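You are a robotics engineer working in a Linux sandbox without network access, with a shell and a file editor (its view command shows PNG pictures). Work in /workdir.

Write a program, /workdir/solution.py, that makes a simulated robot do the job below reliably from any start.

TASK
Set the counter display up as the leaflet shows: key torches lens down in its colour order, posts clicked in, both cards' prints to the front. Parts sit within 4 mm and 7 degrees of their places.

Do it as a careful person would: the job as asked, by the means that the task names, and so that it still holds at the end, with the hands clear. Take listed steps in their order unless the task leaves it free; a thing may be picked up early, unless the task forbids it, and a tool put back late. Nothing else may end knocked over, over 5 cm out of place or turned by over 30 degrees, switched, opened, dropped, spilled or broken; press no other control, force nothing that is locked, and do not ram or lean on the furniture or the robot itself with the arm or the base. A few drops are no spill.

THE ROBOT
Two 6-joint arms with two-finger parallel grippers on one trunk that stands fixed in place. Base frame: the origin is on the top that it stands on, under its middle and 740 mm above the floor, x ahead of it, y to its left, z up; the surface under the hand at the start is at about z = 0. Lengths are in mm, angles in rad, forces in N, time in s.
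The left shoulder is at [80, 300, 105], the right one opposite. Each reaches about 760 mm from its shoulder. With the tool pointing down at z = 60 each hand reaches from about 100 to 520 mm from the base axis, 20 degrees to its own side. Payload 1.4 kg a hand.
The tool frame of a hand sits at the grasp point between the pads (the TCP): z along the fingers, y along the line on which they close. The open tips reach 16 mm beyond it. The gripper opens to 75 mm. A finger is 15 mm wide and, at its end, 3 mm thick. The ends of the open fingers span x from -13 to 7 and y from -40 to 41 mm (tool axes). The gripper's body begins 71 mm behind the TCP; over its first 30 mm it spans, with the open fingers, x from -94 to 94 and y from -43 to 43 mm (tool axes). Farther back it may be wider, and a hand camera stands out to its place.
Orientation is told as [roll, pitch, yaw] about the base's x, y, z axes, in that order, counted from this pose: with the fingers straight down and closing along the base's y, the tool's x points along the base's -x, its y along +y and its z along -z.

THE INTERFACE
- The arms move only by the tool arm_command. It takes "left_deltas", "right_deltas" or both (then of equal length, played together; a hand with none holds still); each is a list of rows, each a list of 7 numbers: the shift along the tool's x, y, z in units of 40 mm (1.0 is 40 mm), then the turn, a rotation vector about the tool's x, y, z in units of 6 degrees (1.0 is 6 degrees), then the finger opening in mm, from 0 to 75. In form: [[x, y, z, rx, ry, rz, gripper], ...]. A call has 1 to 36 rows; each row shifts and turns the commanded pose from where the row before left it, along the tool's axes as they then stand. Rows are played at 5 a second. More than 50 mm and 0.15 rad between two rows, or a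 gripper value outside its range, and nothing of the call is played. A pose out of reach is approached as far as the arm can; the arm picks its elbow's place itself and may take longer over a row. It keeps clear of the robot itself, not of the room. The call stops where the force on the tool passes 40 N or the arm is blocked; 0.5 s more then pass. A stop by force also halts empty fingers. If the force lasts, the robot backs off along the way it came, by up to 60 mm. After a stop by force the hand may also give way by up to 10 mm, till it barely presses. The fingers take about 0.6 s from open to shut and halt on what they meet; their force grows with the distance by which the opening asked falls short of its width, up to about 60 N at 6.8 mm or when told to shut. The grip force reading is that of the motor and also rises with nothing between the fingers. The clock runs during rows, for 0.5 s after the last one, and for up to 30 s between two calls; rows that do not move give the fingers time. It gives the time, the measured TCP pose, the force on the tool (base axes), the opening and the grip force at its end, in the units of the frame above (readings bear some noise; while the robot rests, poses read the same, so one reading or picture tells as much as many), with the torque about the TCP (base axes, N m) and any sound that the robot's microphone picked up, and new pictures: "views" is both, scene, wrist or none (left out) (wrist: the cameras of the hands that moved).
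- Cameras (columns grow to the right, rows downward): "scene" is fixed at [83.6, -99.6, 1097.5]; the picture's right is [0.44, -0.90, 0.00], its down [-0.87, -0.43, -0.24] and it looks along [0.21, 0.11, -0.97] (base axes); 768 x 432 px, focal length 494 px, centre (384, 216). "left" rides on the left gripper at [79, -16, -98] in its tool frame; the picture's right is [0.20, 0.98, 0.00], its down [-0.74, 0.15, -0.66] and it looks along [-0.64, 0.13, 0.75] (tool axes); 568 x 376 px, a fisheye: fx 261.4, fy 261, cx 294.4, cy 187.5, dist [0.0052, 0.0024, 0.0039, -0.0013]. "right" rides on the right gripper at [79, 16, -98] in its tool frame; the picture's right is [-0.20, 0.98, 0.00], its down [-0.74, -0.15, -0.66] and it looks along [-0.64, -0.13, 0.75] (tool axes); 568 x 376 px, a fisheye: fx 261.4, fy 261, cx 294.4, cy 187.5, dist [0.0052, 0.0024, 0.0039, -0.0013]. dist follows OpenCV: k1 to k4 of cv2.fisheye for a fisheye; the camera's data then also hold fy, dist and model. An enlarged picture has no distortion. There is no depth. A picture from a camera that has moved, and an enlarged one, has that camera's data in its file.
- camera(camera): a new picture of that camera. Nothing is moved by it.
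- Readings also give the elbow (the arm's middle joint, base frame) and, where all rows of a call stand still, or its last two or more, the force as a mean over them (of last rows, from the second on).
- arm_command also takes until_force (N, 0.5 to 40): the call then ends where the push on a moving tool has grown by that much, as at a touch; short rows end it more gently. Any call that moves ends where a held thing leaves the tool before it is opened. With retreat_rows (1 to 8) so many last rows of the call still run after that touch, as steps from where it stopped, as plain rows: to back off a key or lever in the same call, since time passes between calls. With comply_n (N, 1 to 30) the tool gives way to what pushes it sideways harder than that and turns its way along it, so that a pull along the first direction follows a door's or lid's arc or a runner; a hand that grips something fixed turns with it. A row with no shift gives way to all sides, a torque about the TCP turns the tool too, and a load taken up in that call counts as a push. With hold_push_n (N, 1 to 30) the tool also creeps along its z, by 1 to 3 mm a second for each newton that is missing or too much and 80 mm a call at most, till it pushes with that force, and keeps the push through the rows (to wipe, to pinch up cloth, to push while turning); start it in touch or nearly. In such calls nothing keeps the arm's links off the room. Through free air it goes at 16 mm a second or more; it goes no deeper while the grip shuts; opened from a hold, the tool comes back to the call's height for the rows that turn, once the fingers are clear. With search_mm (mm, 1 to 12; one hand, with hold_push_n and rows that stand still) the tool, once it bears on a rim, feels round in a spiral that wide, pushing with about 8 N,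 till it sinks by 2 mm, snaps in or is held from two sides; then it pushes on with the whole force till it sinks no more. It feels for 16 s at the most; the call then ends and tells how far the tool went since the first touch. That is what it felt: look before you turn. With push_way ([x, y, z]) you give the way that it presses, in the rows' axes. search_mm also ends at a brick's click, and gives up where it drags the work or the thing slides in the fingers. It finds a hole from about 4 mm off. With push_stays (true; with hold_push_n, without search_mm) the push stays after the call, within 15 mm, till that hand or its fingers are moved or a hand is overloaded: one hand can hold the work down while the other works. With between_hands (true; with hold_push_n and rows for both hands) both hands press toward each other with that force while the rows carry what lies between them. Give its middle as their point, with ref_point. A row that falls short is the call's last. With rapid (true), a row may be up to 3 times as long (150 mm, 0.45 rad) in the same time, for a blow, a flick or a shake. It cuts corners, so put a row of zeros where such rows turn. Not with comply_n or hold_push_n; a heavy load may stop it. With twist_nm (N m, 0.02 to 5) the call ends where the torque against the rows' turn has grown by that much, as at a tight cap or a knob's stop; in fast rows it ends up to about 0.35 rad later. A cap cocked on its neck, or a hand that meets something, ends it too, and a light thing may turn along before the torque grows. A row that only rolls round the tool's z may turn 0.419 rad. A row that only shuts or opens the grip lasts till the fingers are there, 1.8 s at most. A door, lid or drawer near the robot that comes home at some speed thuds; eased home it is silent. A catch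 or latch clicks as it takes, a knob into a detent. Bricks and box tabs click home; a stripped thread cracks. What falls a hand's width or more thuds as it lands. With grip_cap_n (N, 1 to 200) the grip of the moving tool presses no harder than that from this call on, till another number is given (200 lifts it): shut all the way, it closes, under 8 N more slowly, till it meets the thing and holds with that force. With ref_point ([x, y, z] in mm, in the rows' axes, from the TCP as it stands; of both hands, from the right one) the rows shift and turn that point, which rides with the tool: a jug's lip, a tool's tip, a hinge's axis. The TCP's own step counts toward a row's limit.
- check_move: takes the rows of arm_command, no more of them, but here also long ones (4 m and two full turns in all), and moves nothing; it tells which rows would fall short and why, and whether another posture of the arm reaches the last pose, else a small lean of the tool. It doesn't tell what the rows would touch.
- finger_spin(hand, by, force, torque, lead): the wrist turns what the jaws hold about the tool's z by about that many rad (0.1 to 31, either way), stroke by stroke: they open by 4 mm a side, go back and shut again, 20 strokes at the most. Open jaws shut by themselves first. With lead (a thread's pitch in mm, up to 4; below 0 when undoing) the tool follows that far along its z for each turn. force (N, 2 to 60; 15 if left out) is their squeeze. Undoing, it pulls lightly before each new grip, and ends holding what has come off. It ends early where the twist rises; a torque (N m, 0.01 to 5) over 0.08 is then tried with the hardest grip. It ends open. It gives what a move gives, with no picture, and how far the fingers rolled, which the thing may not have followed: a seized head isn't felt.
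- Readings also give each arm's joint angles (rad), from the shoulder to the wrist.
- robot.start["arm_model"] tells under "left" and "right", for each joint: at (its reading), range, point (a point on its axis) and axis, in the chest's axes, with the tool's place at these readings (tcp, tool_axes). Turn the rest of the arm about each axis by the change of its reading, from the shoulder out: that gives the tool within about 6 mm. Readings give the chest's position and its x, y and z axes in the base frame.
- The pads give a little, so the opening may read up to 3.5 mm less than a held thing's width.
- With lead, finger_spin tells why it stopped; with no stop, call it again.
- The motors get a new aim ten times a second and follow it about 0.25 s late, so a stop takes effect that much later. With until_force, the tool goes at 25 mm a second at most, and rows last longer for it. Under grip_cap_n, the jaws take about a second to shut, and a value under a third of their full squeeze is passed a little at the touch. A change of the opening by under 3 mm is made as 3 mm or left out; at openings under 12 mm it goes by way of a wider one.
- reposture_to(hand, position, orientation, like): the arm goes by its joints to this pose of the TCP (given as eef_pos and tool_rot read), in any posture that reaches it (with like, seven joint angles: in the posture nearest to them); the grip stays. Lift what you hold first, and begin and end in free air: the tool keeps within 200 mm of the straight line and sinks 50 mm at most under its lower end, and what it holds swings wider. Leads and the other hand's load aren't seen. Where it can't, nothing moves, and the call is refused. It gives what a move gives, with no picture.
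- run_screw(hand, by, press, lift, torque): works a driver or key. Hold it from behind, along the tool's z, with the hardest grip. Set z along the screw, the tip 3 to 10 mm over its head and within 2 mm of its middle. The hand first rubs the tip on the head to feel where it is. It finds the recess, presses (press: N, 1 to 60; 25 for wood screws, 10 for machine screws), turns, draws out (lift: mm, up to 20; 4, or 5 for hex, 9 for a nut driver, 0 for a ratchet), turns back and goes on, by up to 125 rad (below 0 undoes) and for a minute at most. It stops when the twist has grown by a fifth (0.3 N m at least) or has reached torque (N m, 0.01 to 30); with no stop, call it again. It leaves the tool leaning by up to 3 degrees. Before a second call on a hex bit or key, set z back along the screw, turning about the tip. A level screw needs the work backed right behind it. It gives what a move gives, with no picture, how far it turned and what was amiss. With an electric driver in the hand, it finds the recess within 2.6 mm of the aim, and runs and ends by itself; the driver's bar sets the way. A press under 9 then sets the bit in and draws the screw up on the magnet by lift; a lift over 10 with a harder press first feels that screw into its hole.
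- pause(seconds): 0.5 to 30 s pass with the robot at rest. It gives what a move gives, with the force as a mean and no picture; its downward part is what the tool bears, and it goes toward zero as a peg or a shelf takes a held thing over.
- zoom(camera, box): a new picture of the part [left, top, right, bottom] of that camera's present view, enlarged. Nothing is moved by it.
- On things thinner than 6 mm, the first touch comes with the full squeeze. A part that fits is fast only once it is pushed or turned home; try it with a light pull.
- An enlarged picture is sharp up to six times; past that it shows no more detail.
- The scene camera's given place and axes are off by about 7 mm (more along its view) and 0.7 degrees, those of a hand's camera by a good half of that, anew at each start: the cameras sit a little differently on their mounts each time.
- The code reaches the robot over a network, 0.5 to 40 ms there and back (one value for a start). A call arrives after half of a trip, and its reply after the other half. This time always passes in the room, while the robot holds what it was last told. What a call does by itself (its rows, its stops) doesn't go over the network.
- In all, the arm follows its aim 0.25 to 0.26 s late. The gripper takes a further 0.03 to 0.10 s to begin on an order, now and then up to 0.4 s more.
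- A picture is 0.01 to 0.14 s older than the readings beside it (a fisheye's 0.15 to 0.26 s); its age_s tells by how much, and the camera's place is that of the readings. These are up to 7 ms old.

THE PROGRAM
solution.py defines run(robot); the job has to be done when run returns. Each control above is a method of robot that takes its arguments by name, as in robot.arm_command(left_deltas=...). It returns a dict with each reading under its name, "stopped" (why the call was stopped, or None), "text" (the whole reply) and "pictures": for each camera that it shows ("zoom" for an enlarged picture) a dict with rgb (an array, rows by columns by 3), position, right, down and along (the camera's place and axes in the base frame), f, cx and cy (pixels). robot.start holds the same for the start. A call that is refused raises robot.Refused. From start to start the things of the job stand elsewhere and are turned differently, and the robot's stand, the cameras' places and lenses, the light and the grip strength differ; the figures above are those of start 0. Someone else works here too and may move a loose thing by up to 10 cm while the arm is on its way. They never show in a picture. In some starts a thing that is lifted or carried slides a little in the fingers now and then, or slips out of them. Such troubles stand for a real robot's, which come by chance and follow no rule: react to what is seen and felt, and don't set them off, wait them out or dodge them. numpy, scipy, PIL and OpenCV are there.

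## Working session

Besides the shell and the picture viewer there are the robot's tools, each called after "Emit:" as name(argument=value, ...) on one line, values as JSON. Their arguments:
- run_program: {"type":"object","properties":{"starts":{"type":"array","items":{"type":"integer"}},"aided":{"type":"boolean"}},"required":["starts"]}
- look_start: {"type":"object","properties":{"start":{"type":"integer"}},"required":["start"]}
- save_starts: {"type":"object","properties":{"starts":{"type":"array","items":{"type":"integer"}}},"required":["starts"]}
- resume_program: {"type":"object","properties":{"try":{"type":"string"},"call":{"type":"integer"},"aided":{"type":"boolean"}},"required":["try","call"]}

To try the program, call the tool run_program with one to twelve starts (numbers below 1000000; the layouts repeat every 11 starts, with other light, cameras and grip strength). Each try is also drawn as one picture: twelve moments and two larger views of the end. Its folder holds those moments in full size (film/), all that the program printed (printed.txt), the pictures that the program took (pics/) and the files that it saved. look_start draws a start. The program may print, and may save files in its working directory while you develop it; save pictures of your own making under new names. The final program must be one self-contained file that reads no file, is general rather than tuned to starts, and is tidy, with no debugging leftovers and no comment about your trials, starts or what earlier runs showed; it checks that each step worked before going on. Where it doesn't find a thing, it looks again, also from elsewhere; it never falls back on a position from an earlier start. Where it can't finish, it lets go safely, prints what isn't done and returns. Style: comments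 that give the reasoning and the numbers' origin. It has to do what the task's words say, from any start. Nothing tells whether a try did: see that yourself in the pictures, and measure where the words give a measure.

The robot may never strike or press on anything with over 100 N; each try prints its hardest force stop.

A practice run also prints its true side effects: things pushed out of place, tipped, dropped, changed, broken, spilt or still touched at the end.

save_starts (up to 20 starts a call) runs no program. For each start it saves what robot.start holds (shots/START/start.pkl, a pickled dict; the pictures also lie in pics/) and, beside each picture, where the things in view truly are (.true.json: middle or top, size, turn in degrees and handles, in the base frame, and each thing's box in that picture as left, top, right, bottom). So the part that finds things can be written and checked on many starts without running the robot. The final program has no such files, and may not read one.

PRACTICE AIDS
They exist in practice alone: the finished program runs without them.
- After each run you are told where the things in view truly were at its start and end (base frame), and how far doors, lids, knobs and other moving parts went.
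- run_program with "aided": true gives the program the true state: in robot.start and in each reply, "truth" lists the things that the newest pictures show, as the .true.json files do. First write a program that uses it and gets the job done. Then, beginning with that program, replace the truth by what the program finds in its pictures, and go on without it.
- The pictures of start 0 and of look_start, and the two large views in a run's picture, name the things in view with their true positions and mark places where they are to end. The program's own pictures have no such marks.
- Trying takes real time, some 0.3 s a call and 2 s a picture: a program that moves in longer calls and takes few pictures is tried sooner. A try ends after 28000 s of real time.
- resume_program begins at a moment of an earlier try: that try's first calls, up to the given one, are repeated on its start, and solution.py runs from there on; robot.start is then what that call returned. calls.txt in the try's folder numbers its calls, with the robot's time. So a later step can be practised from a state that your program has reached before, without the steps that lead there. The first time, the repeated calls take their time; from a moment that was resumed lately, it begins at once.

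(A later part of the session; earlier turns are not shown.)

```bash
cd /workdir && cat src/k_job.py src/j_skill.py
```

```text
# ----------------------------------------------------------------------------
# The job
# ----------------------------------------------------------------------------
class Job(Worker):
    def __init__(self, robot):
        super().__init__(robot)
        self.leaflet, self.rack, self.base = self.add(LEAFLET), self.add(RACK), self.add(BASE)
        self.tall_step, self.low_step = self.add(TALL_STEP), self.add(LOW_STEP)
        self.torches = [self.add(kind) for kind in 2 * list(TORCHES.values())]
        self.caps = [self.add(CAP), self.add(CAP)]
        self.posts, self.header, self.price = [self.add(POST), self.add(POST)], self.add(HEADER), self.add(PRICE)
        for thing, x, y, depth in ((self.posts[0], -100, 0, 20), (self.posts[1], 100, 0, 20), (self.header, 0, 52, 14), (self.price, 0, 0, 10)):
            thing.put(shift(x, y, RACK_TOP), spread(0.3, 0.05, 0.3, 0.2), spread(0.7, 0.3, 1.5, 0.5), self.rack)
            thing.seat = Seat(self.rack, thing.home, depth)
        self.order, self.places, self.rack_home = None, [], None

    def survey(self):
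        for hand in self.hands.values():
            hand.rise()
            self.calibrate(hand)
            hand.park()
        loose = [thing for thing in self.things if thing.parent is None]
        self.search(loose)
        # The job's things stand clear of the side wall, the rack by 310 mm or more, and clear of other work.
        self.side_wall = min(self.side_wall, self.rack.centre[1] - 310, min(thing.centre[1] for thing in loose) - 180)
        self.far_left = max(self.leaflet.centre[1] + 420, max(thing.centre[1] for thing in loose) + 130)
        # An arm's errors come apart only in views from several postures.
        for hand in 2 * [self.left, self.right]:
            points = np.array([thing.centre for thing in loose])
            self.move_to_see([hand], points, self.random.uniform(0.2, 1, len(loose)), (220, 380))
            self.take_bearings(hand, 3)
        self.rack_home = self.rack.pose

    def read_leaflet(self):
        points = apply(self.leaflet.pose, LEAFLET_DISCS)
        readings, hand, inward = [], None, (self.leaflet.pose @ LEAFLET_LEAN)[:3, 1]
        for _ in range(6):
            order = colour_order(self.close_view(hand, [Fixture(LEAFLET.sketch, self.leaflet.pose)]), self.leaflet)
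            if order and order in readings:
                self.order = order
                self.places = self.seats()
                return
            readings.append(order)
            hand, _ = self.move_to_see(self.hands.values(), points, np.ones(8), (200, 450), lambda along: along @ inward)
            self.wide_view(hand)
        raise Trouble("the leaflet's colours could not be read twice alike")

    def place_base(self):
        """An arm reaches all seats well with the base 320 mm off and turned 65 degrees from facing it: the fingers
        have to lean along the header card to get high enough, and the wrist leans outward much better than aside."""
        foot = min((hand.local[:3, 3] for hand in self.hands.values()), key=lambda foot: norm(foot - self.rack.centre))
        inward, random, n = -np.sign(foot[1]), self.random, 1500
        reach, bearing = random.normal(325, 50, n), inward * random.uniform(-20, 75, n) * DEG
        places = on_table(foot[0] + reach * np.cos(bearing), foot[1] + reach * np.sin(bearing),
                          bearing + (random.choice((-1, 1), n) * random.normal(65, 16, n) - 90) * DEG)
        small = [self.low_step, self.tall_step] + self.torches + self.caps
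        for attempt in range(12):
            try:
                self.put_all_down()
                self.search([self.base] + small)
                poses = np.array([self.base.pose, *places])
                out = poses[:, :3, 3] - foot
                facing = np.arccos((unit(out) * poses[:, :3, 1]).sum(1).clip(-1, 1)) / DEG
                costs = ((norm(out, axis=1) - 320) / 40) ** 2 + ((facing - 65) / 12) ** 2
                costs += ((inward * np.arctan2(out[:, 1], out[:, 0]) / DEG - 20) / 25) ** 2
                # The hand leans toward the same end of the header card at the rack as at the base.
                costs += 8 * np.maximum(0, -(unit(out) * poses[:, :3, 0]).sum(1) * (unit(self.rack.pose[:3, 3] - foot) @ self.rack.pose[:3, 0]))
                # The hand needs room round the display. A part nearer than 40 mm is cleared away, at a price.
                costs += shortfall(room(BASE, poses, self.thing_blocks([self.base] + small)), 25, 130)
                costs += shortfall(room(BASE, poses, self.fixed_blocks()), 15, 50)
                gaps = np.array([room(BASE, poses, thing.blocks()) for thing in small])
                costs += np.minimum(shortfall(gaps, 40, 75), 4).sum(0)
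                cost, *move = self.best_move(self.base, places, costs[1:])
                stay = not cost < costs[0] - 1.5 - 0.5 * attempt
                goal = self.base.pose if stay else move[2]
                in_the_way = [thing for thing in small if room(BASE, goal[None], thing.blocks())[0] < 40]
                if in_the_way:
                    self.clear_away(random.choice(in_the_way), placed(goal, BASE.blocks))
                elif stay:
                    return
                else:
                    self.move(self.base, *move)
            except Trouble as trouble:
                self.recover(trouble)

    def seats(self):
        """The seats in the leaflet's order, each with the parts that fit it."""
        # The low step goes first: beside the tall one there would be no room for a finger.
        seats = [(Seat(self.base, shift(0, y, BASE_TOP), 4.8), [step]) for step, y in ((self.low_step, -29.1), (self.tall_step, 20.9))]
        for (step, x), colour in zip(itertools.product((self.tall_step, self.low_step), CUPS), self.order):
            seats.append((Seat(step, shift(x, 0, step.shape.box[-1, 2] - CUP_DEPTH), CUP_DEPTH),
                          [torch for torch in self.torches if torch.kind is TORCHES[colour]]))
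        sockets = [Seat(self.base, shift(x, 59.05, BASE_TOP), 20, catch=2) for x in (-100, 100)]
        seats += [(socket, [post]) for socket, post in zip(sockets, self.posts)]
        seats.append((Seat(self.base, shift(0, 59.05, BASE_TOP + GROOVE_FOOT), POST_LENGTH - GROOVE_FOOT, self.posts), [self.header]))
        seats += [(Seat(post, shift(z=POST_LENGTH - CAP_DEPTH), CAP_DEPTH), self.caps) for post in self.posts]
        return seats + [(Seat(self.base, shift(0, -63.2, BASE_TOP), 9.7), [self.price])]

    def fill(self, seat, parts):
        free = [part for part in parts if part.seat is seat] or [part for part in parts if part.seat is None or part.parent is self.rack]
        part = min(free, key=lambda part: norm(part.centre - seat.pose[:3, 3]) - 1000 * isinstance(part.parent, Hand))
        if part in (self.header, self.price) and part.parent is self.rack:
            self.draw_rack_near()
        self.bring(part, seat)

    def draw_rack_near(self):
        """A card is taken with the fingers in its plane, which shortens the reach; if need be the rack is drawn nearer."""
        seats = {parts[0]: seat for seat, parts in self.places if parts[0] in (self.header, self.price)}
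        for _ in range(4):
            try:
                self.put_all_down()
                self.search([self.rack])
                x, y, yaw = self.random.normal((-50, 0, 0), (50, 50, 0.35), (800, 3)).T
                places = shift(*self.rack.pose[:2, 3]) @ on_table(x, y, yaw) @ turn(z=yaw_of(self.rack.pose))
                costs = np.zeros(len(places) + 1)
                for other in [other for other in seats if other.parent is self.rack]:
                    plan = Plan(self, other, without=[self.rack])
                    plan.aim_for(seats[other])
                    poses = np.array([self.rack.pose, *places]) @ other.local
                    costs += np.min([(plan.taking(hand, poses) + plan.finish[hand]).min(1) for hand in self.hands.values()], 0)
                if costs[0] < min(costs.min() + 5, 14):
                    break
                gaps = room(RACK, places, self.fixed_blocks() + self.thing_blocks([self.rack]))
                costs = costs[1:] + shortfall(gaps, 12, 50) + np.hypot(x, y) / 50 + np.abs(yaw) * 3
                self.move(self.rack, *self.best_move(self.rack, places, costs)[1:])
            except Trouble as trouble:
                self.recover(trouble)

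    def return_rack(self):
        home = self.rack_home
        for _ in range(4):
            try:
                self.put_all_down()
                self.search([self.rack])
                distance, angle = apart(self.rack.pose, home)
                if distance < 25 and angle < 12 * DEG:
                    return
                x, y, yaw = self.random.normal(0, (8, 8, 0.05), (100, 3)).T
                self.move(self.rack, *self.best_move(self.rack, home @ on_table(x, y, yaw), np.hypot(x, y) / 5)[1:])
            except Trouble as trouble:
                self.recover(trouble)
        raise Trouble("the rack is not back in its place")

    def undone(self, places, distance=4, angle=7):
        return [parts[0].name for seat, parts in places if not any(seat.holds(part, distance, angle) for part in parts)]

    def complete(self, places):
        """Fills the seats in their order, then looks them all over, since a finger may have brushed an earlier part."""
        for _ in range(4):
            for seat, parts in places:
                self.fill(seat, parts)
            try:
                self.look_over([part for seat, parts in places for part in parts if part.seat is seat])
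                if not self.undone(places, 3, 5):
                    return
            except Trouble as trouble:
                self.recover(trouble)

    def work(self):
        self.survey()
        self.read_leaflet()
        self.place_base()
        # The torches are looked over while the posts and the header card don't yet bar the way to them.
        self.complete(self.places[:10])
        self.complete(self.places)
        self.return_rack()

    def withdraw(self):
        """Leaves both hands empty and clear of the work."""
        for step in (self.put_all_down, self.left.park, self.right.park):
            for _ in range(3):
                try:
                    step()
                    break
                except Trouble as trouble:
                    self.recover(trouble)


def run(robot):
    job = Job(robot)
    try:
        job.work()
    except Trouble as trouble:
        print(f"Stopped: {trouble}.")
    job.withdraw()
    undone = job.undone(job.places) if job.places else ["all parts"]
    print("Not in place: " + ", ".join(undone) if undone else "The display is set up.")
# ----------------------------------------------------------------------------
# Taking, handing over and setting in
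# ----------------------------------------------------------------------------
class Worker(Cell):
    def confirm(self, hand, thing):
        """Looks whether a thing, and what it stands on, is still where the plan has it."""
        loose, before = thing.stack[0], thing.pose
        if self.in_sight(hand, loose) > 0.15:
            group = [member for member in self.group(loose) if not member.shape.smooth or member is loose]
            view = self.close_view(hand, group, 20)
            if not self.follow(view, group):
                if loose.parent is None:
                    self.lose(loose)
                raise Trouble(f"the {loose.name} is not where it was")
        distance, angle = apart(before, thing.pose)
        if distance > 15 or angle > 12 * DEG:
            raise Trouble(f"the {loose.name} has moved")

    def look_over(self, things):
        """Looks from ever new places till each thing is made out in its seat. What is not, counts as lost."""
        misses, used = dict.fromkeys(things, 0), []
        for _ in range(8):
            pending = [thing for thing in misses if misses[thing] < 3]
            if not pending:
                break
            points = np.array([apply(thing.pose, thing.shape.box[-1] * Z) for thing in pending])
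            hand, _ = self.move_to_see([hand for hand in self.hands.values() if hand.held is None], points, np.ones(len(points)), (170, 330),
                                       lambda along: np.min([np.ones(len(along))] + [norm(along - way, axis=1) for way in used], 0))
            used.append(hand.camera.pose[:3, 2])
            self.confirm(hand, pending[0].stack[0])
            for thing in pending:
                if self.in_sight(hand, thing) > 0.35:
                    misses[thing] += 1
                    if self.follow(self.close_view(hand, [thing]), [thing]):
                        del misses[thing]
        missing = [thing for thing in misses if misses[thing] > 1]
        for thing in missing:
            self.lose(thing)
        if missing:
            raise Trouble("not seen in its seat: " + ", ".join(thing.name for thing in missing))

    def look_in_hand(self, hand):
        return self.follow(self.close_view(hand, [hand.held]), [hand.held])

    def grip(self, hand, thing, grasp):
        """Comes to a grasp in stages, with a look at each, and shuts the fingers on the thing."""
        tool, width, opening, _ = grasp
        way = hand.way_out(thing.pose @ tool, opening)
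        hand.travel(hand.posture(moved(thing.pose @ tool, way)), opening)
        self.confirm(hand, thing)
        hand.settle(moved(thing.pose @ tool, 0.5 * way), 1.5)
        view = self.close_view(hand, [thing])
        if not self.follow(view, thing.stack):
            self.confirm(hand, thing)
        if len(thing.stack) > 1:
            self.follow(view, [thing])
        hand.settle(thing.pose @ tool, 0.8, tries=4)
        slip = to_vector(inv(hand.pose) @ thing.pose @ tool)
        hand.jaws(0, thing.kind.squeeze)
        # The pads give, so the opening reads up to 3.5 mm under the width.
        if not max(width - 5, 0.6) < hand.opening < width + 2.5:
            missed = hand.opening
            hand.jaws(opening)
            hand.glide(moved(hand.pose, way))
            raise Trouble(f"the fingers shut to {missed:.0f} mm on the {thing.name}, not to {width:.0f} mm")
        # The pads have centred the thing and turned it flat against them.
        thing.put(hand.pose @ from_vector(slip * (1, 0, 1, 0, 1, 0)) @ inv(tool), SLID / 3, SLID, hand, hand.pose)
        hand.held, hand.held_width, hand.failures = thing, hand.opening, 0

    def take(self, hand, thing, grasp):
        rise = thing.seat.depth + 15 if thing.seat else 30
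        self.grip(hand, thing, grasp)
        hand.glide(moved(hand.pose, rise * Z), pace=8)
        self.look_in_hand(hand)

    def let_go(self, hand):
        """Opens and draws back. The command is first set to where the hand is, so that it does not spring."""
        opening = released(hand.held_width + 1)
        hand.held = None
        hand.glide(hand.pose, free=False)
        hand.jaws(opening)
        hand.back_out()

    def hand_over(self, giver, pose, grasp):
        thing = giver.held
        giver.travel(giver.posture(pose @ inv(thing.local)))
        self.look_in_hand(giver)
        giver.settle(pose @ inv(thing.local), 2)
        taker = self.other(giver)
        self.grip(taker, thing, grasp)
        self.let_go(giver)
        self.look_in_hand(taker)

    def second_eye(self, hand, points, final):
        """Brings the other hand's camera to look across the way of this one's, which judges depth poorly."""
        ray = unit(points.mean(0) - hand.camera.pose[:3, 3])
        try:
            return [self.move_to_see([self.other(hand)], points, np.ones(len(points)), (170, 340),
                                     lambda along: norm(np.cross(along, ray), axis=1) - 0.3, hand.blocks(final))[0]]
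        except NoWay:
            return []

    def sight(self, eyes, thing, seat, points):
        """Pictures that show a thing and its seat together. Tells whether the thing was made out in one."""
        seen = False
        for eye in eyes:
            view = self.view(eye, np.vstack([points, apply(thing.pose, thing.shape.box)]))
            self.follow(view, seat.parent.stack + list(seat.guides))
            seen |= self.follow(view, [thing])
        return seen

    def lower(self, hand, seat, twin, eyes, points):
        """Lines the held thing up over the seat's mouth and lowers it. Tells whether it went all the way down."""
        thing = hand.held

        def tool(height, aside=np.zeros(3)):
            return moved(seat.pose @ shift(z=height) @ twin @ inv(thing.local), aside)

        def down():
            return (inv(seat.pose) @ thing.pose)[2, 3] < seat.catch + 1.3

        for gap, near in ((6, 1.2), (3, 0.6)):
            hand.settle(tool(seat.depth + gap), near, thing.local[:3, 3])
            if not self.sight(eyes, thing, seat, points):
                raise Trouble(f"the {thing.name} can't be made out in the hand")
        hand.settle(tool(seat.depth + 2), 0.5, thing.local[:3, 3])
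        for height in np.arange(seat.depth - 6, 0, -15):
            hand.glide(tool(height), pace=5, free=False)
            if (inv(seat.pose) @ thing.pose)[2, 3] > height + 5:
                return False
        # The soft arm presses with some 0.4 N for each mm of overshoot; a small circle helps the chamfers.
        for over, radius in ((2, 0), (5, 0), (5, 1.5)):
            for angle in range(0, 361 if radius else 1, 90):
                hand.glide(tool(-over, radius * level(angle)), pace=5, free=False)
                if down():
                    return True
        return False

    def set_in(self, hand, seat, twin):
        thing = hand.held
        hovers = hand.posture(moved(seat.pose @ twin @ inv(thing.local), np.outer(seat.depth + np.array([40, 30, 20, 12]), Z)))
        hand.travel(hovers[np.minimum(leeway(hovers), 0.08).argmax()])
        self.confirm(hand, seat.parent)
        self.look_in_hand(hand)
        (x, y, _), top = thing.shape.box[-1], seat.depth
        points = apply(seat.pose, box((-x - 12, x + 12), (-y - 12, y + 12), (top - 5, top + 15)))
        hand.settle(seat.pose @ shift(z=top + 10) @ twin @ inv(thing.local), 2, thing.local[:3, 3])
        mouth = apply(seat.pose, box((-x, 0, x), (-y, 0, y), (top + 2, top + 15)))
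        eyes = self.second_eye(hand, mouth, hand.posture(seat.pose @ twin @ inv(thing.local))) + [hand]
        self.snapped = False
        hand.failures += 1  # till it lets go
        for _ in range(3):
            if self.lower(hand, seat, twin, eyes, points):
                break
            hand.glide(seat.pose @ shift(z=top + 6) @ twin @ inv(thing.local), pace=6, free=False)
        else:
            raise Trouble(f"the {thing.name} does not go into its seat")
        if seat.catch:
            self.press_home(hand)
        slack = CAUGHT if seat.catch else SPUN if thing.shape.smooth else LIFTED
        spun = yaw_of(inv(seat.pose) @ thing.pose) * thing.shape.smooth
        thing.put(seat.pose @ turn(z=spun), slack / 2, slack, seat.parent)
        thing.seat = seat
        self.let_go(hand)
        if not self.sight(eyes, thing, seat, points):
            self.look_over([thing])

    def press_home(self, hand):
        """Presses ever harder till the catch is heard. Friction takes a fifth, so the last try is just under 40 N."""
        posture, point = hand.q.copy(), hand.held.centre
        hand.jaws(0, 60)
        try:
            for force in (16, 24, 32, 40, 47):
                if not self.snapped:
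                    hand.press(posture, point, force)
        except Trouble:
            if not self.snapped:
                raise
        finally:
            hand.press(posture, point, 2)
        if not self.snapped:
            raise Trouble(f"the {hand.held.name} does not click in")

    def lay_down(self, hand, pose):
        thing = hand.held
        hand.travel(hand.posture(moved(pose @ inv(thing.local), 35 * Z)))
        self.look_in_hand(hand)
        hand.settle(moved(pose @ inv(thing.local), 6 * Z), 1.5)
        self.put_down(hand, pose)

    def put_down(self, hand, pose):
        thing = hand.held
        hand.glide(moved(pose @ inv(thing.local), -2.5 * Z), pace=4, free=False)
        thing.put(on_table(*thing.pose[:2, 3], yaw_of(thing.pose @ inv(pose))) @ shift(*-pose[:2, 3]) @ pose, NUDGED, NUDGED)
        self.let_go(hand)
        self.confirm(hand, thing)

    def recover(self, trouble):
        """After a trouble: a hand that has lost its load forgets it, and the thing is sought round that place."""
        print(f"{trouble}; trying again")
        for hand in self.hands.values():
            hand.doubt(self.belief.P, 0.0 if isinstance(trouble, NoWay) else 0.5)
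            if hand.held is not None and hand.emptied():
                thing, hand.held = hand.held, None
                self.lose(thing)

    def put_all_down(self):
        """Lays whatever a hand holds on the nearest free place."""
        for hand in self.hands.values():
            thing = hand.held
            if thing is None:
                continue
            rest = max(thing.kind.rests, key=lambda rest: rest[2, :3] @ thing.pose[2, :3])
            x, y, yaw = self.random.normal(size=(3, 800)) * self.random.uniform(0, 1, 800) * [[150], [200], [1]]
            poses = on_table(thing.pose[0, 3] + x, thing.pose[1, 3] + y, yaw_of(thing.pose @ inv(rest)) + yaw) @ rest
            plan = Plan(self, thing)
            costs = plan.leaving(hand, poses)[:, -1] + shortfall(room(thing.kind, poses, plan.blocks), 3, 30) + np.hypot(x, y) / 50 + np.abs(yaw)
            if not np.isfinite(costs.min()):
                raise NoWay(f"no place to lay the {thing.name} down")
            self.lay_down(hand, poses[costs.argmin()])

    def bring(self, thing, seat):
        """Takes one planned step after another, till the thing is seen to sit in its seat."""
        troubles = 0
        for _ in range(30):
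            try:
                self.search([part.stack[0] for part in (thing, seat.parent)])
                # What has clicked in or carries other parts is not taken out again.
                if seat.holds(thing, 3, 5) or (thing.seat is seat and (seat.catch or len(self.group(thing)) > 1)):
                    return
                hand, step, *details = Plan(self, thing, 0.7 * troubles).next_step(seat)
                if step == "take":
                    self.take(hand, thing, *details)
                else:
                    {"set in": self.set_in, "hand over": self.hand_over, "lay down": self.lay_down}[step](hand, *details)
            except Trouble as trouble:
                troubles += 1
                self.recover(trouble)
                if troubles > 10:
                    break
        raise Trouble(f"the {thing.name} could not be brought to its place")

    def level_way(self, hand, thing, tool, goal):
        """The height and poses by which a tray goes to a goal: it slides if it can, else it goes low over the parts."""
        obstacles = Obstacles(self.fixed_blocks() + self.thing_blocks([thing]), -np.inf)
        line = hand.frames_at(np.linspace(*hand.posture(np.array([thing.pose, goal]) @ tool), 25))[6] @ inv(tool)
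        way = on_table(line[:, 0, 3], line[:, 1, 3], yaw_of(line))
        # The rack is held far from its centre of mass, so it can only slide.
        for height in (0, 48, 72) if thing.kind is BASE else (0,):
            q = hand.posture(moved(way @ tool, height * Z))
            if leeway(q).min() > 0.02 and hand.clearance(q, obstacles, 30, load=apply(inv(tool), thing.kind.points)).min() > 8 + height / 6:
                return height, way
        return None

    def best_move(self, thing, poses, costs):
        """The cheapest move to one of these poses: (cost, hand, grasp, goal, level way or None)."""
        plan, options = Plan(self, thing), []
        poses, costs = poses[np.isfinite(costs)], costs[np.isfinite(costs)]
        for hand in self.hands.values():
            taking = plan.taking(hand, [thing.pose])
            plan.costs[hand][np.isinf(taking[0])] = np.inf
            total = taking + plan.leaving(hand, poses) + costs[:, None]
            for k in np.argsort(total.min(1))[:min(40, np.isfinite(total).any(1).sum())]:
                grasp = plan.grasps[total[k].argmin()]
                if thing.kind not in (BASE, RACK):
                    options.append((total[k].min(), hand, grasp, poses[k], None))
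                elif way := self.level_way(hand, thing, grasp[0], poses[k]):
                    options.append((total[k].min() + way[0] / 50, hand, grasp, poses[k], way))
        return min(options, key=lambda option: option[0], default=(np.inf, None, None, None, None))

    def move(self, thing, hand, grasp, goal, level_way):
        if hand is None:
            raise NoWay(f"no way to move the {thing.name}")
        if level_way is None:
            self.take(hand, thing, grasp)
            self.lay_down(hand, goal)
            return
        height, way = level_way
        self.other(hand).park()
        self.grip(hand, thing, grasp)
        if height:
            hand.settle(moved(way[0] @ inv(thing.local), height * Z), 3, tries=3)
            self.look_in_hand(hand)
        hand.trace(hand.posture(moved(way @ inv(thing.local), (height + 1) * Z)))
        hand.settle(moved(goal @ inv(thing.local), (height > 0) * 10 * Z), 4, tries=2)
        hand.droop[:] = 0
        self.put_down(hand, goal)

    def clear_away(self, thing, wanted):
        """Lays a part elsewhere, turned much as it is, since the blocks in wanted need its place."""
        x, y, yaw = self.random.uniform((130, self.side_wall + 150, -0.6), (480, self.far_left - 100, 0.6), (1200, 3)).T
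        poses = on_table(x, y, yaw) @ shift(*-thing.centre[:2]) @ thing.pose
        costs = shortfall(room(thing.kind, poses, self.fixed_blocks() + self.thing_blocks([thing])), 20, 55)
        costs += shortfall(room(thing.kind, poses, wanted), 60, 110) + np.hypot(x - thing.centre[0], y - thing.centre[1]) / 150
        self.move(thing, *self.best_move(thing, poses, costs)[1:])
```

```bash
cd /workdir && cat src/h_cell.py src/i_plan.py
```

```text
# ----------------------------------------------------------------------------
# The work place: what stands where, and looking at it
# ----------------------------------------------------------------------------
# Each picture of a hand's camera seems to be taken from a slightly different place, since no shape is exact.
# With that in the belief, a picture tells mainly how the things in it lie to each other.
PICTURE_ERROR = spread(0.5, 0.7, 0.1, 0.1)


class Cell:
    def __init__(self, robot):
        self.robot, self.belief, self.random = robot, Belief(), np.random.default_rng(0)
        self.hands = {side: Hand(self, side, robot.start) for side in ("left", "right")}
        self.left, self.right = self.hands.values()
        self.lenses = robot.start["pictures"]
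        self.scene_camera = Frame(self.belief, camera_in(self.lenses["scene"]), spread(7, 12, 0.7, 0.7))
        for side, hand in self.hands.items():
            hand.camera = Frame(self.belief, inv(hand.aim) @ camera_in(self.lenses[side]), spread(4, 4, 0.5, 0.5), hand)
        for hand in self.hands.values():
            hand.lens = Frame(self.belief, np.eye(4), PICTURE_ERROR, hand.camera)
        self.things, self.lost, self.tints, self.snapped, self.stirred = [], {}, {}, False, False
        # The room's side wall can be as near as 180 mm to the right arm, but the hand starts clear of it.
        self.side_wall, self.far_left = min(-440, self.right.pose[1, 3] - 120), None

    def add(self, kind):
        self.things.append(Thing(self.belief, kind))
        return self.things[-1]

    def call(self, control, **arguments):
        try:
            reply = getattr(self.robot, control)(**arguments)
        except self.robot.Refused as refusal:
            raise Trouble(f"{control} was refused: {refusal}") from refusal
        for hand in self.hands.values():
            if control != "zoom":
                hand.take(reply)
        self.stirred = control == "arm_command"
        self.snapped |= any("heard" in line and ("snap" in line or "click" in line) for line in reply.get("text", "").splitlines())
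        return reply

    def other(self, hand):
        return self.left if hand is self.right else self.right

    def group(self, thing):
        """The thing, and all that stands on it."""
        return [thing] + [other for other in self.things if other is not thing and other.found and other.rides_on(thing)]

    def lose(self, thing):
        """Till the thing is found again, the hands keep over all places within 100 mm of where it was."""
        points = np.vstack([apply(member.pose, member.shape.box) for member in self.group(thing)])
        reach, top = norm(points[:, :2] - thing.centre[:2], axis=1).max() + 100, np.ptp(points[:, 2])
        self.lost[thing] = (shift(*thing.centre[:2], top / 2), np.array([reach, reach, top / 2, reach]))
        thing.put(thing.pose, NUDGED, NUDGED)
        thing.found = False

    def fixed_blocks(self):
        """The pole between the arms with its foot and head, the arms' feet, and the walls (the back one 680 mm off or more)."""
        blocks = [block((-60, 38), (-40, 40), (0, 1000), 40), block((-66, 66), (-66, 66), (0, 50), 66),
                  block((-300, 60), (-110, 110), (430, 1000)), block((680, 900), (-1500, 1500), (0, 1500)),
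                  block((-500, 900), (self.side_wall - 200, self.side_wall), (0, 1500))]
        for hand in self.hands.values():
            blocks += placed(hand.local, [block((-38, 38), (-102, 102), (0, 8)), block((-40, 40), (-40, 40), (0, 70), 40)])
        if self.far_left is None:
            # Till they are found, the rack's posts and the leaflet may stand anywhere in these two zones.
            return blocks + [block((300, 700), (-900, 1200), (0, 165)), block((500, 700), (-900, 1200), (0, 290))]
        # Beyond the job's things lies other work: low parts, and a leaflet of its own behind them.
        return blocks + [block((100, 700), (self.far_left, 1500), (0, 60)), block((460, 700), (self.far_left, 1500), (0, 290))]

    def thing_blocks(self, without=()):
        return [b for thing in self.things if thing.known and not any(thing.rides_on(w) for w in without)
                for b in thing.blocks()] + [zone for thing, zone in self.lost.items() if not thing.found]

    def obstacles(self, hand, transit=False, more=()):
        """All that a hand may meet. On its way it keeps over the height of a lying part, which may have moved."""
        return Obstacles(self.fixed_blocks() + self.thing_blocks([hand]) + self.other(hand).blocks() + list(more), 35 if transit else 0)

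    def bodies(self):
        return [thing for thing in self.things if thing.known] + self.left.bodies() + self.right.bodies()

    def view(self, hand, points):
        """An enlarged picture of these points from a hand's camera, or with None from the scene camera."""
        camera, name = (hand.camera, hand.side) if hand else (self.scene_camera, "scene")
        lens, c = self.lenses[name], apply(inv(camera.pose), points)
        size = np.array(lens["rgb"].shape[1::-1])
        off_axis = np.arctan2(norm(c[:, :2], axis=1), c[:, 2])
        # The fisheye's radius is its angle to within 1 %. Beyond 50 degrees a flat picture is stretched too much.
        radius = np.minimum(off_axis, 50 * DEG) if hand else np.tan(np.minimum(off_axis, 60 * DEG))
        uv = unit(c[:, :2]) * radius[:, None] * lens["f"] + [lens["cx"], lens["cy"]]
        low, high = uv.min(0).clip(0, size), uv.max(0).clip(0, size)
        half = np.maximum((high - low) / 2 + 6, 32)
        middle = (low + high) / 2
        corners = np.r_[(middle - half).clip(0, size - 40), (middle + half).clip(40, size)]
        # A picture is up to 0.26 s old, and the arm ends its move as much later than its last row.
        if self.stirred:
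            time.sleep(0.4)
        picture = self.call("zoom", camera=name, box=[int(v) for v in corners])["pictures"]["zoom"]
        if hand:
            # The picture tells where the camera was read, and so where the arm had crept to by then.
            hand.read(camera_in(picture) @ inv(camera.home))
            self.belief.fade(hand.lens.part, 0.0, np.diag(PICTURE_ERROR ** 2))
        return View(picture, hand.lens if hand else camera, self.bodies(), self.tints.get(name, 0.0))

    def close_view(self, hand, things, margin=12):
        points = np.vstack([apply(thing.pose, thing.shape.box) for thing in things])
        return self.view(hand, (points[:, None] + margin * np.vstack([np.eye(3), -np.eye(3)])).reshape(-1, 3))

    def wide_view(self, hand, points=None):
        """A view of much of the table, from which the camera's colour cast is learnt."""
        view = self.view(hand, apply(hand.camera.pose, box((-1, 1), (-1, 1), [0.8])) if points is None else points)
        tint = tint_of(view)
        if tint is not None:
            view.tint = self.tints[hand.side if hand else "scene"] = tint
        return view

    def calibrate(self, hand):
        """Finds how the camera truly sits on the hand, from the hand's own fingers."""
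        reading = pose_in(self.call("pause", seconds=0.5), hand.side)
        picture = self.call("zoom", camera=hand.side, box=[150, 100, 430, 376])["pictures"]["zoom"]
        hand.camera.home = inv(reading) @ camera_in(picture)
        view = View(picture, hand.camera, hand.bodies())
        fit = Fit(view, view.scene[:2], self.belief.P).seek()
        if fit.match > GOOD_MATCH:
            fit.accept()
        return fit.match > GOOD_MATCH

    def follow(self, view, things):
        """Corrects the belief about a thing, and others that stand on it, by a view. Tells whether they are there."""
        first, fits = things[0], []
        # The arm that holds it, or else the one that looks, may be off too, unless this view has just shown it true.
        arms = [hand for hand in self.hands.values() if first.rides_on(hand) != view.camera.rides_on(hand)
                and (first.rides_on(hand) or not view.anchored)]
        # It is sought ever farther off; a farther place has to fit clearly better.
        for slack, enough in ((0, 0.86), (1, 0.8), (3, 0)):
            P = self.belief.P.copy()
            P[first.part, first.part] += slack ** 2 * first.slack
            for arm in arms:
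                arm.doubt(P, slack)
            fit = Fit(view, things, P).seek(4 if slack else 2)
            fits.append((fit.worth - 0.03 * len(fits), fit))
            if fit.worth > enough - 0.1 * first.shape.smooth:
                break
        fit = max(fits, key=lambda fit: fit[0])[1]
        # A smooth thing has only its outline, for which other edges may pass, so its colour has to show too.
        if fit.match < GOOD_MATCH or fit.surprise > 40 or (first.shape.smooth and colour_match(fit) < 0.25):
            return False
        fit.accept()
        view.anchored = True
        return True

    def viewpoints(self, hand, points, weights, distances, favour, avoid):
        """Free postures that show many of the points, the best first, each with its worth and what it shows."""
        n, random = 8000, self.random
        along = unit(random.normal(size=(n, 3)) - 0.8 * Z)
        eyes = points[random.choice(len(points), n, p=weights / weights.sum())] - along * random.uniform(*distances, (n, 1))
        cameras = from_axes(unit(np.cross(along, random.normal(size=(n, 3)))), along, eyes)
        # The fingers fill the picture's lower part, so the camera aims 10 degrees beyond the points.
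        cameras = cameras @ turn(x=-10 * DEG)
        q = hand.posture(cameras @ inv(hand.camera.local))
        keep = leeway(q) > 0.08
        q, cameras, along = q[keep], cameras[keep], along[keep]
        seen = apply(inv(cameras), points)
        inside = (np.abs(seen[..., :2]).max(2) < 0.6 * seen[..., 2]) & (norm(seen, axis=2) < 1.5 * distances[1])
        liking = (1 - 0.08 * norm(q - hand.q, axis=1)) * (1 if favour is None else favour(along))
        best = np.argsort(-(inside @ weights) * liking)[:150]
        if len(best):
            best = best[hand.clearance(q[best], self.obstacles(hand, True, avoid), hand.opening, load=hand.load()) > 25][:25]
        scene = [thing for thing in self.things if thing.known and not thing.rides_on(hand)] + self.other(hand).bodies()
        result = []
        for k in best:
            tool = cameras[k] @ inv(hand.camera.local)
            eye = Eye(Fixture(None, cameras[k]), 300, 0)
            own = [Fixture(body.shape, tool @ body.local) for body in hand.bodies()[:3]]
            shows = inside[k] & (eye.cast(eye.pixels(points), scene + own)[0] > seen[k, :, 2] - 30)
            result.append((shows @ weights * liking[k], q[k], shows))
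        return sorted(result, key=lambda r: -r[0])

    def move_to_see(self, hands, points, weights, distances, favour=None, avoid=()):
        """Takes one of the hands to where its camera shows the points; favour rates the ways of looking.
        Returns the hand and which points show."""
        options = [(*option, hand) for hand in hands for option in self.viewpoints(hand, points, weights, distances, favour, avoid)[:3]]
        for worth, q, shows, hand in sorted(options, key=lambda option: -option[0]):
            if worth > 0:
                try:
                    hand.travel(q)
                    return hand, shows
                except NoWay:
                    continue
        raise NoWay("no free place to look from")

    def in_sight(self, hand, thing):
        """The share of the thing that a hand's camera should have before it, unhidden."""
        eye, points = Eye(hand.camera, 300, 0), apply(thing.pose, thing.kind.points)
        seen = apply(inv(hand.camera.pose), points)
        depth = eye.cast(eye.pixels(points), [body for body in self.bodies() if body not in self.group(thing)])[0]
        return np.mean((np.abs(seen[:, :2]).max(1) < 0.8 * seen[:, 2]) & (depth > seen[:, 2] - 15))

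    def discover(self, hand, view, things):
        """Seeks in a wide view those of the things that are not known, and looks closer at the likeliest spots."""
        pixels = pixel_grid((0, 0), view.size - 1, 2)
        colours = new_colours(view, pixels, ())
        missing = {thing.kind: thing for thing in things if not thing.known}
        spots = [(*resting_poses(view, self.group(thing), spot, 18)[0][:2], kind)
                 for kind, thing in missing.items() for spot in blobs(view, kind, colours, pixels)[:8]]
        # The leaflet comes first, since its drawings resemble the parts; else the best match gets a spot.
        for score, pose, kind in sorted(spots, key=lambda spot: -spot[0] - (spot[2] is LEAFLET)):
            thing = next((thing for thing in things if thing.kind is kind and not thing.known), None)
            spot = apply(pose, kind.sketch.centre)
            known = [other for other in self.things if other.known]
            if thing is None or score < 0.25 or view.cast(view.pixels([spot]), known)[1][0] >= 0:
                continue
            group = self.group(thing)
            there = [Fixture(member.kind.sketch, pose @ inv(thing.pose) @ member.pose) for member in group]
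            recognise(self.close_view(hand, there, 25), group, spot)

    def take_bearings(self, hand, most):
        """Calibrates an arm on the largest few known things that its camera has in sight."""
        loose = [thing for thing in self.things if thing.known and thing.parent is None and thing.kind is not LEAFLET
                 and self.in_sight(hand, thing) > 0.5]
        for thing in sorted(loose, key=lambda thing: -norm(thing.shape.box[-1]) / norm(thing.centre - hand.camera.pose[:3, 3]))[:most]:
            group = self.group(thing)
            self.follow(self.close_view(hand, group, 30), group)

    def search(self, things):
        """Finds things: by the scene camera, then from ever new places with the free hands' cameras."""
        points = box(np.arange(20, 640, 40), np.arange(self.side_wall + 40, self.far_left or 720, 40), [10])
        weights = np.full(len(points), 0.02 if self.far_left else 1.0)
        for thing in things:
            if thing in self.lost:
                weights += np.exp(-(norm(points - self.lost[thing][0][:3, 3], axis=1) / 110) ** 2)
        for attempt in range(14):
            missing = [thing for thing in things if not thing.known]
            if not missing:
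                return
            if attempt % 6 == 0:
                for y in (-400, 50, 500):
                    self.discover(None, self.wide_view(None, box((0, 620), (y - 300, y + 300), (0, 100))), missing)
                continue
            hand, shows = self.move_to_see([hand for hand in self.hands.values() if hand.held is None], points, weights, (260, 400))
            weights[shows] *= 0.15
            self.take_bearings(hand, 2)
            self.discover(hand, self.wide_view(hand), missing)
        if not all(thing.known for thing in things):
            raise Trouble("not found: " + ", ".join(thing.name for thing in things if not thing.known))
# ----------------------------------------------------------------------------
# Choosing hands and grasps
# ----------------------------------------------------------------------------
class Seat:
    """Where a part belongs: its pose on a parent, how deep it goes in there, other parts that guide it, and
    how high above its place a catch holds it till it is pressed."""

    def __init__(self, parent, local, depth, guides=(), catch=0.0):
        self.parent, self.local, self.depth, self.guides, self.catch = parent, local, depth, guides, catch

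    @property
    def pose(self):
        return self.parent.pose @ self.local

    def miss(self, thing):
        """How far a thing's middle and its turn are off."""
        middle = shift(*thing.shape.centre)
        return min((apart(self.pose @ twin @ middle, thing.pose @ middle) for twin in thing.kind.twins), key=lambda m: m[1])

    def holds(self, thing, distance, angle):
        return thing.seat is self and thing.known and all(np.less(self.miss(thing), (distance, angle * DEG)))


def shortfall(value, least, ample):
    """A cost that is 0 from ample on, grows to 4 at least, and bars what lies under that."""
    return np.where(value > least, 4 * (np.maximum(ample - value, 0) / (ample - least)) ** 2, np.inf)


def room(kind, poses, blocks):
    """The gap between a thing at these poses and some blocks, up to 150 mm."""
    return Obstacles(blocks, -np.inf).clearance(apply(poses, kind.points), 0, 150)


class Plan:
    """The next step that brings a thing toward its seat.

    Working back from the seat, it keeps for each hand and grasp the cost of finishing and the step that begins
    it: setting the thing in, handing it over, or laying it on the table to take it anew. A torch lies on the
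    flats by which it has to be set in, and many parts lie out of the reach of the hand that sets them."""

    def __init__(self, cell, thing, whim=0.0, without=()):
        self.cell, self.thing, self.whim = cell, thing, whim
        self.holder = thing.parent if isinstance(thing.parent, Hand) else None
        self.grasps = thing.kind.grasps + ([] if self.holder is None else [self.holder.grasp()])
        self.tools, self.widths, self.openings, costs = map(np.array, zip(*self.grasps))
        self.blocks = cell.fixed_blocks() + cell.thing_blocks([thing, *without])
        self.obstacles = Obstacles(self.blocks)
        own = Obstacles(placed(inv(thing.pose), [b for member in cell.group(thing) for b in member.blocks()]), -np.inf)
        self.costs = {}
        for hand in cell.hands.values():
            gaps = np.minimum(hand.hand_clearance(self.tools, own, self.openings, True),
                              hand.hand_clearance(self.tools, own, self.widths + 8, True))
            self.costs[hand] = np.where(gaps > 1, costs + whim * cell.random.random(len(costs)), np.inf)
            if self.holder:
                self.costs[hand][-1] = 0 if hand is self.holder else np.inf

    def access(self, hand, poses, lift, openings):
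        """What it costs to have the thing at each pose in each grasp, and lifted from there (poses x grasps)."""
        tools = np.asarray(poses)[:, None] @ self.tools
        able = np.isfinite(self.costs[hand]) & (apply(tools, (-44, 0, -100))[..., 2] > 50)
        q = hand.posture(np.array([tools[able], moved(tools[able], lift * Z)]))
        costs, openings = shortfall(leeway(q).min(0), 0.03, 0.25), np.broadcast_to(openings, able.shape)[able]
        reached = np.flatnonzero(np.isfinite(costs))
        for k in np.array_split(reached, range(1000, len(reached), 1000)) if len(reached) else ():
            costs[k] += shortfall(np.minimum(hand.clearance(q[0, k], self.obstacles, openings[k], True),
                                             hand.clearance(q[1, k], self.obstacles, openings[k]) + 1), 0.8, 6)
        result = np.full(able.shape, np.inf)
        result[able] = costs
        return result + self.whim * self.cell.random.random((len(result), 1))

    def taking(self, hand, poses, lift=30):
        return self.access(hand, poses, lift, self.openings) + self.costs[hand]

    def leaving(self, hand, poses, lift=30):
        return self.access(hand, poses, lift, released(self.widths))

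    def offer(self, hand, costs, step):
        """Keeps the best of some ways to finish (ways x grasps) where they beat the ones known."""
        for grasp in np.flatnonzero(costs.min(0) < self.finish[hand]):
            way = costs[:, grasp].argmin()
            self.finish[hand][grasp], self.steps[hand][grasp] = costs[way, grasp], step(way)

    def handovers(self, giver, taker, wanted):
        """Tries poses in the air between the arms, for the taker's best grasps and the giver's wanted ones."""
        random, worth = self.cell.random, self.finish[taker] + self.costs[taker]
        if not (wanted.any() and np.isfinite(worth).any()):
            return
        tools = moved(np.tile(np.eye(4), (2500, 1, 1)), random.uniform((150, -110, 90), (340, 110, 210), (2500, 3)))
        tools[:, :3, :3] = Rotation.from_quat(random.normal(size=(2500, 4))).as_matrix()
        back = shift(*40 * FINGER_BACK)
        costs = shortfall(leeway(taker.posture(np.array([tools, tools @ back]))).min(0), 0.05, 0.3)
        tools, costs = tools[np.isfinite(costs)], costs[np.isfinite(costs)]
        for second in [k for k in np.argsort(worth)[:8] if np.isfinite(worth[k])]:
            hand = Obstacles(placed(self.tools[second], taker.hand_blocks(self.openings[second])), -np.inf)
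            pair = shortfall(giver.hand_clearance(self.tools, hand, released(self.widths), True), 3, 12)
            firsts, poses = np.flatnonzero(np.isfinite(pair) & wanted), tools @ inv(self.tools[second])
            held = poses[:, None] @ self.tools[firsts]
            q = giver.posture(np.array([held, held @ back]))
            total = np.full((len(poses), len(self.tools)), np.inf)
            total[:, firsts] = shortfall(leeway(q).min(0), 0.05, 0.3) + costs[:, None] + pair[firsts] + worth[second] + 4
            # The rest of the arms is checked only for the best few poses of each grasp.
            checked = np.full(total.shape, np.inf)
            for k, first in enumerate(firsts):
                best = [way for way in np.argsort(total[:, first])[:6] if total[way, first] < self.finish[giver][first]]
                if best:
                    gaps = np.minimum(giver.clearance(q[0, best, k], self.obstacles, 75),
                                      taker.clearance(taker.posture(tools[best]), self.obstacles, 75))
                    checked[best, first] = total[best, first] + shortfall(gaps, 15, 35)
            self.offer(giver, checked, lambda way: ("hand over", poses[way], self.grasps[second]))

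    def set_downs(self):
        """Tries free places on the table, in each rest in which the thing is no more than twice as high as wide."""
        kind, random, finish = self.thing.kind, self.cell.random, {hand: costs.copy() for hand, costs in self.finish.items()}
        for rest, oddness in zip(kind.rests, kind.oddness):
            size = np.ptp(apply(rest, kind.shape.box), axis=0)
            if size[2] > 2 * size[:2].min():
                continue
            x, y, yaw = random.uniform((150, -450, 0), (470, 450, 2 * np.pi), (900, 3)).T
            poses = on_table(x, y, yaw) @ shift(*-apply(rest, kind.shape.centre)[:2]) @ rest
            costs = shortfall(room(kind, poses, self.blocks), 20, 55) + 10 * oddness + 6
            best = np.argsort(costs)[:min(200, np.isfinite(costs).sum())]
            if len(best):
                poses, costs = poses[best], costs[best]
                costs += np.min([(self.taking(hand, poses) + finish[hand]).min(1) for hand in finish], 0)
                for hand in finish:
                    self.offer(hand, self.leaving(hand, poses) + costs[:, None], lambda way: ("lay down", poses[way]))

    def aim_for(self, seat):
        """Begins with the grasps in which a hand can set the thing in directly."""
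        twins, flats = self.thing.kind.twins, self.thing.kind.flats
        unsteady = np.zeros(len(self.tools)) if flats is None else 30.0 * (np.abs(self.tools[:, :3, 1] @ flats) < 0.9)
        if self.holder:
            unsteady[-1] += 6 * self.holder.failures
        self.finish, self.steps = {hand: np.full(len(self.tools), np.inf) for hand in self.costs}, {hand: {} for hand in self.costs}
        for hand in self.costs:
            self.offer(hand, self.leaving(hand, [seat.pose @ twin for twin in twins], seat.depth + 12) + unsteady,
                       lambda way: ("set in", seat, twins[way]))

    def next_step(self, seat):
        """The hand, and what it is to do: (hand, "take", grasp) or the step that begins the cheapest finish."""
        thing, hands = self.thing, list(self.costs)
        if self.holder:
            begin = {hand: np.r_[np.full(len(self.tools) - 1, np.inf), self.costs[hand][-1]] for hand in hands}
        else:
            begin = {hand: self.taking(hand, [thing.pose], thing.seat.depth + 15 if thing.seat else 30)[0] for hand in hands}
        self.aim_for(seat)
        # Each round lets the thing change hands or grasps once more; that is worth it only while the way is dear.
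        for limit in (7, 16, 26, np.inf):
            hand = min(hands, key=lambda hand: (begin[hand] + self.finish[hand]).min())
            grasp = (begin[hand] + self.finish[hand]).argmin()
            self.cost = begin[hand][grasp] + self.finish[hand][grasp]
            if self.cost < limit:
                return (hand, *(self.steps[hand][grasp] if self.holder else ("take", self.grasps[grasp])))
            if limit < 20:
                for giver, taker in (hands, hands[::-1]):
                    self.handovers(giver, taker, np.isfinite(begin[giver] if limit < 10 else self.costs[giver]))
            if 10 < limit < np.inf:
                self.set_downs()
        raise NoWay(f"no grasp brings the {thing.name} to its place")
```

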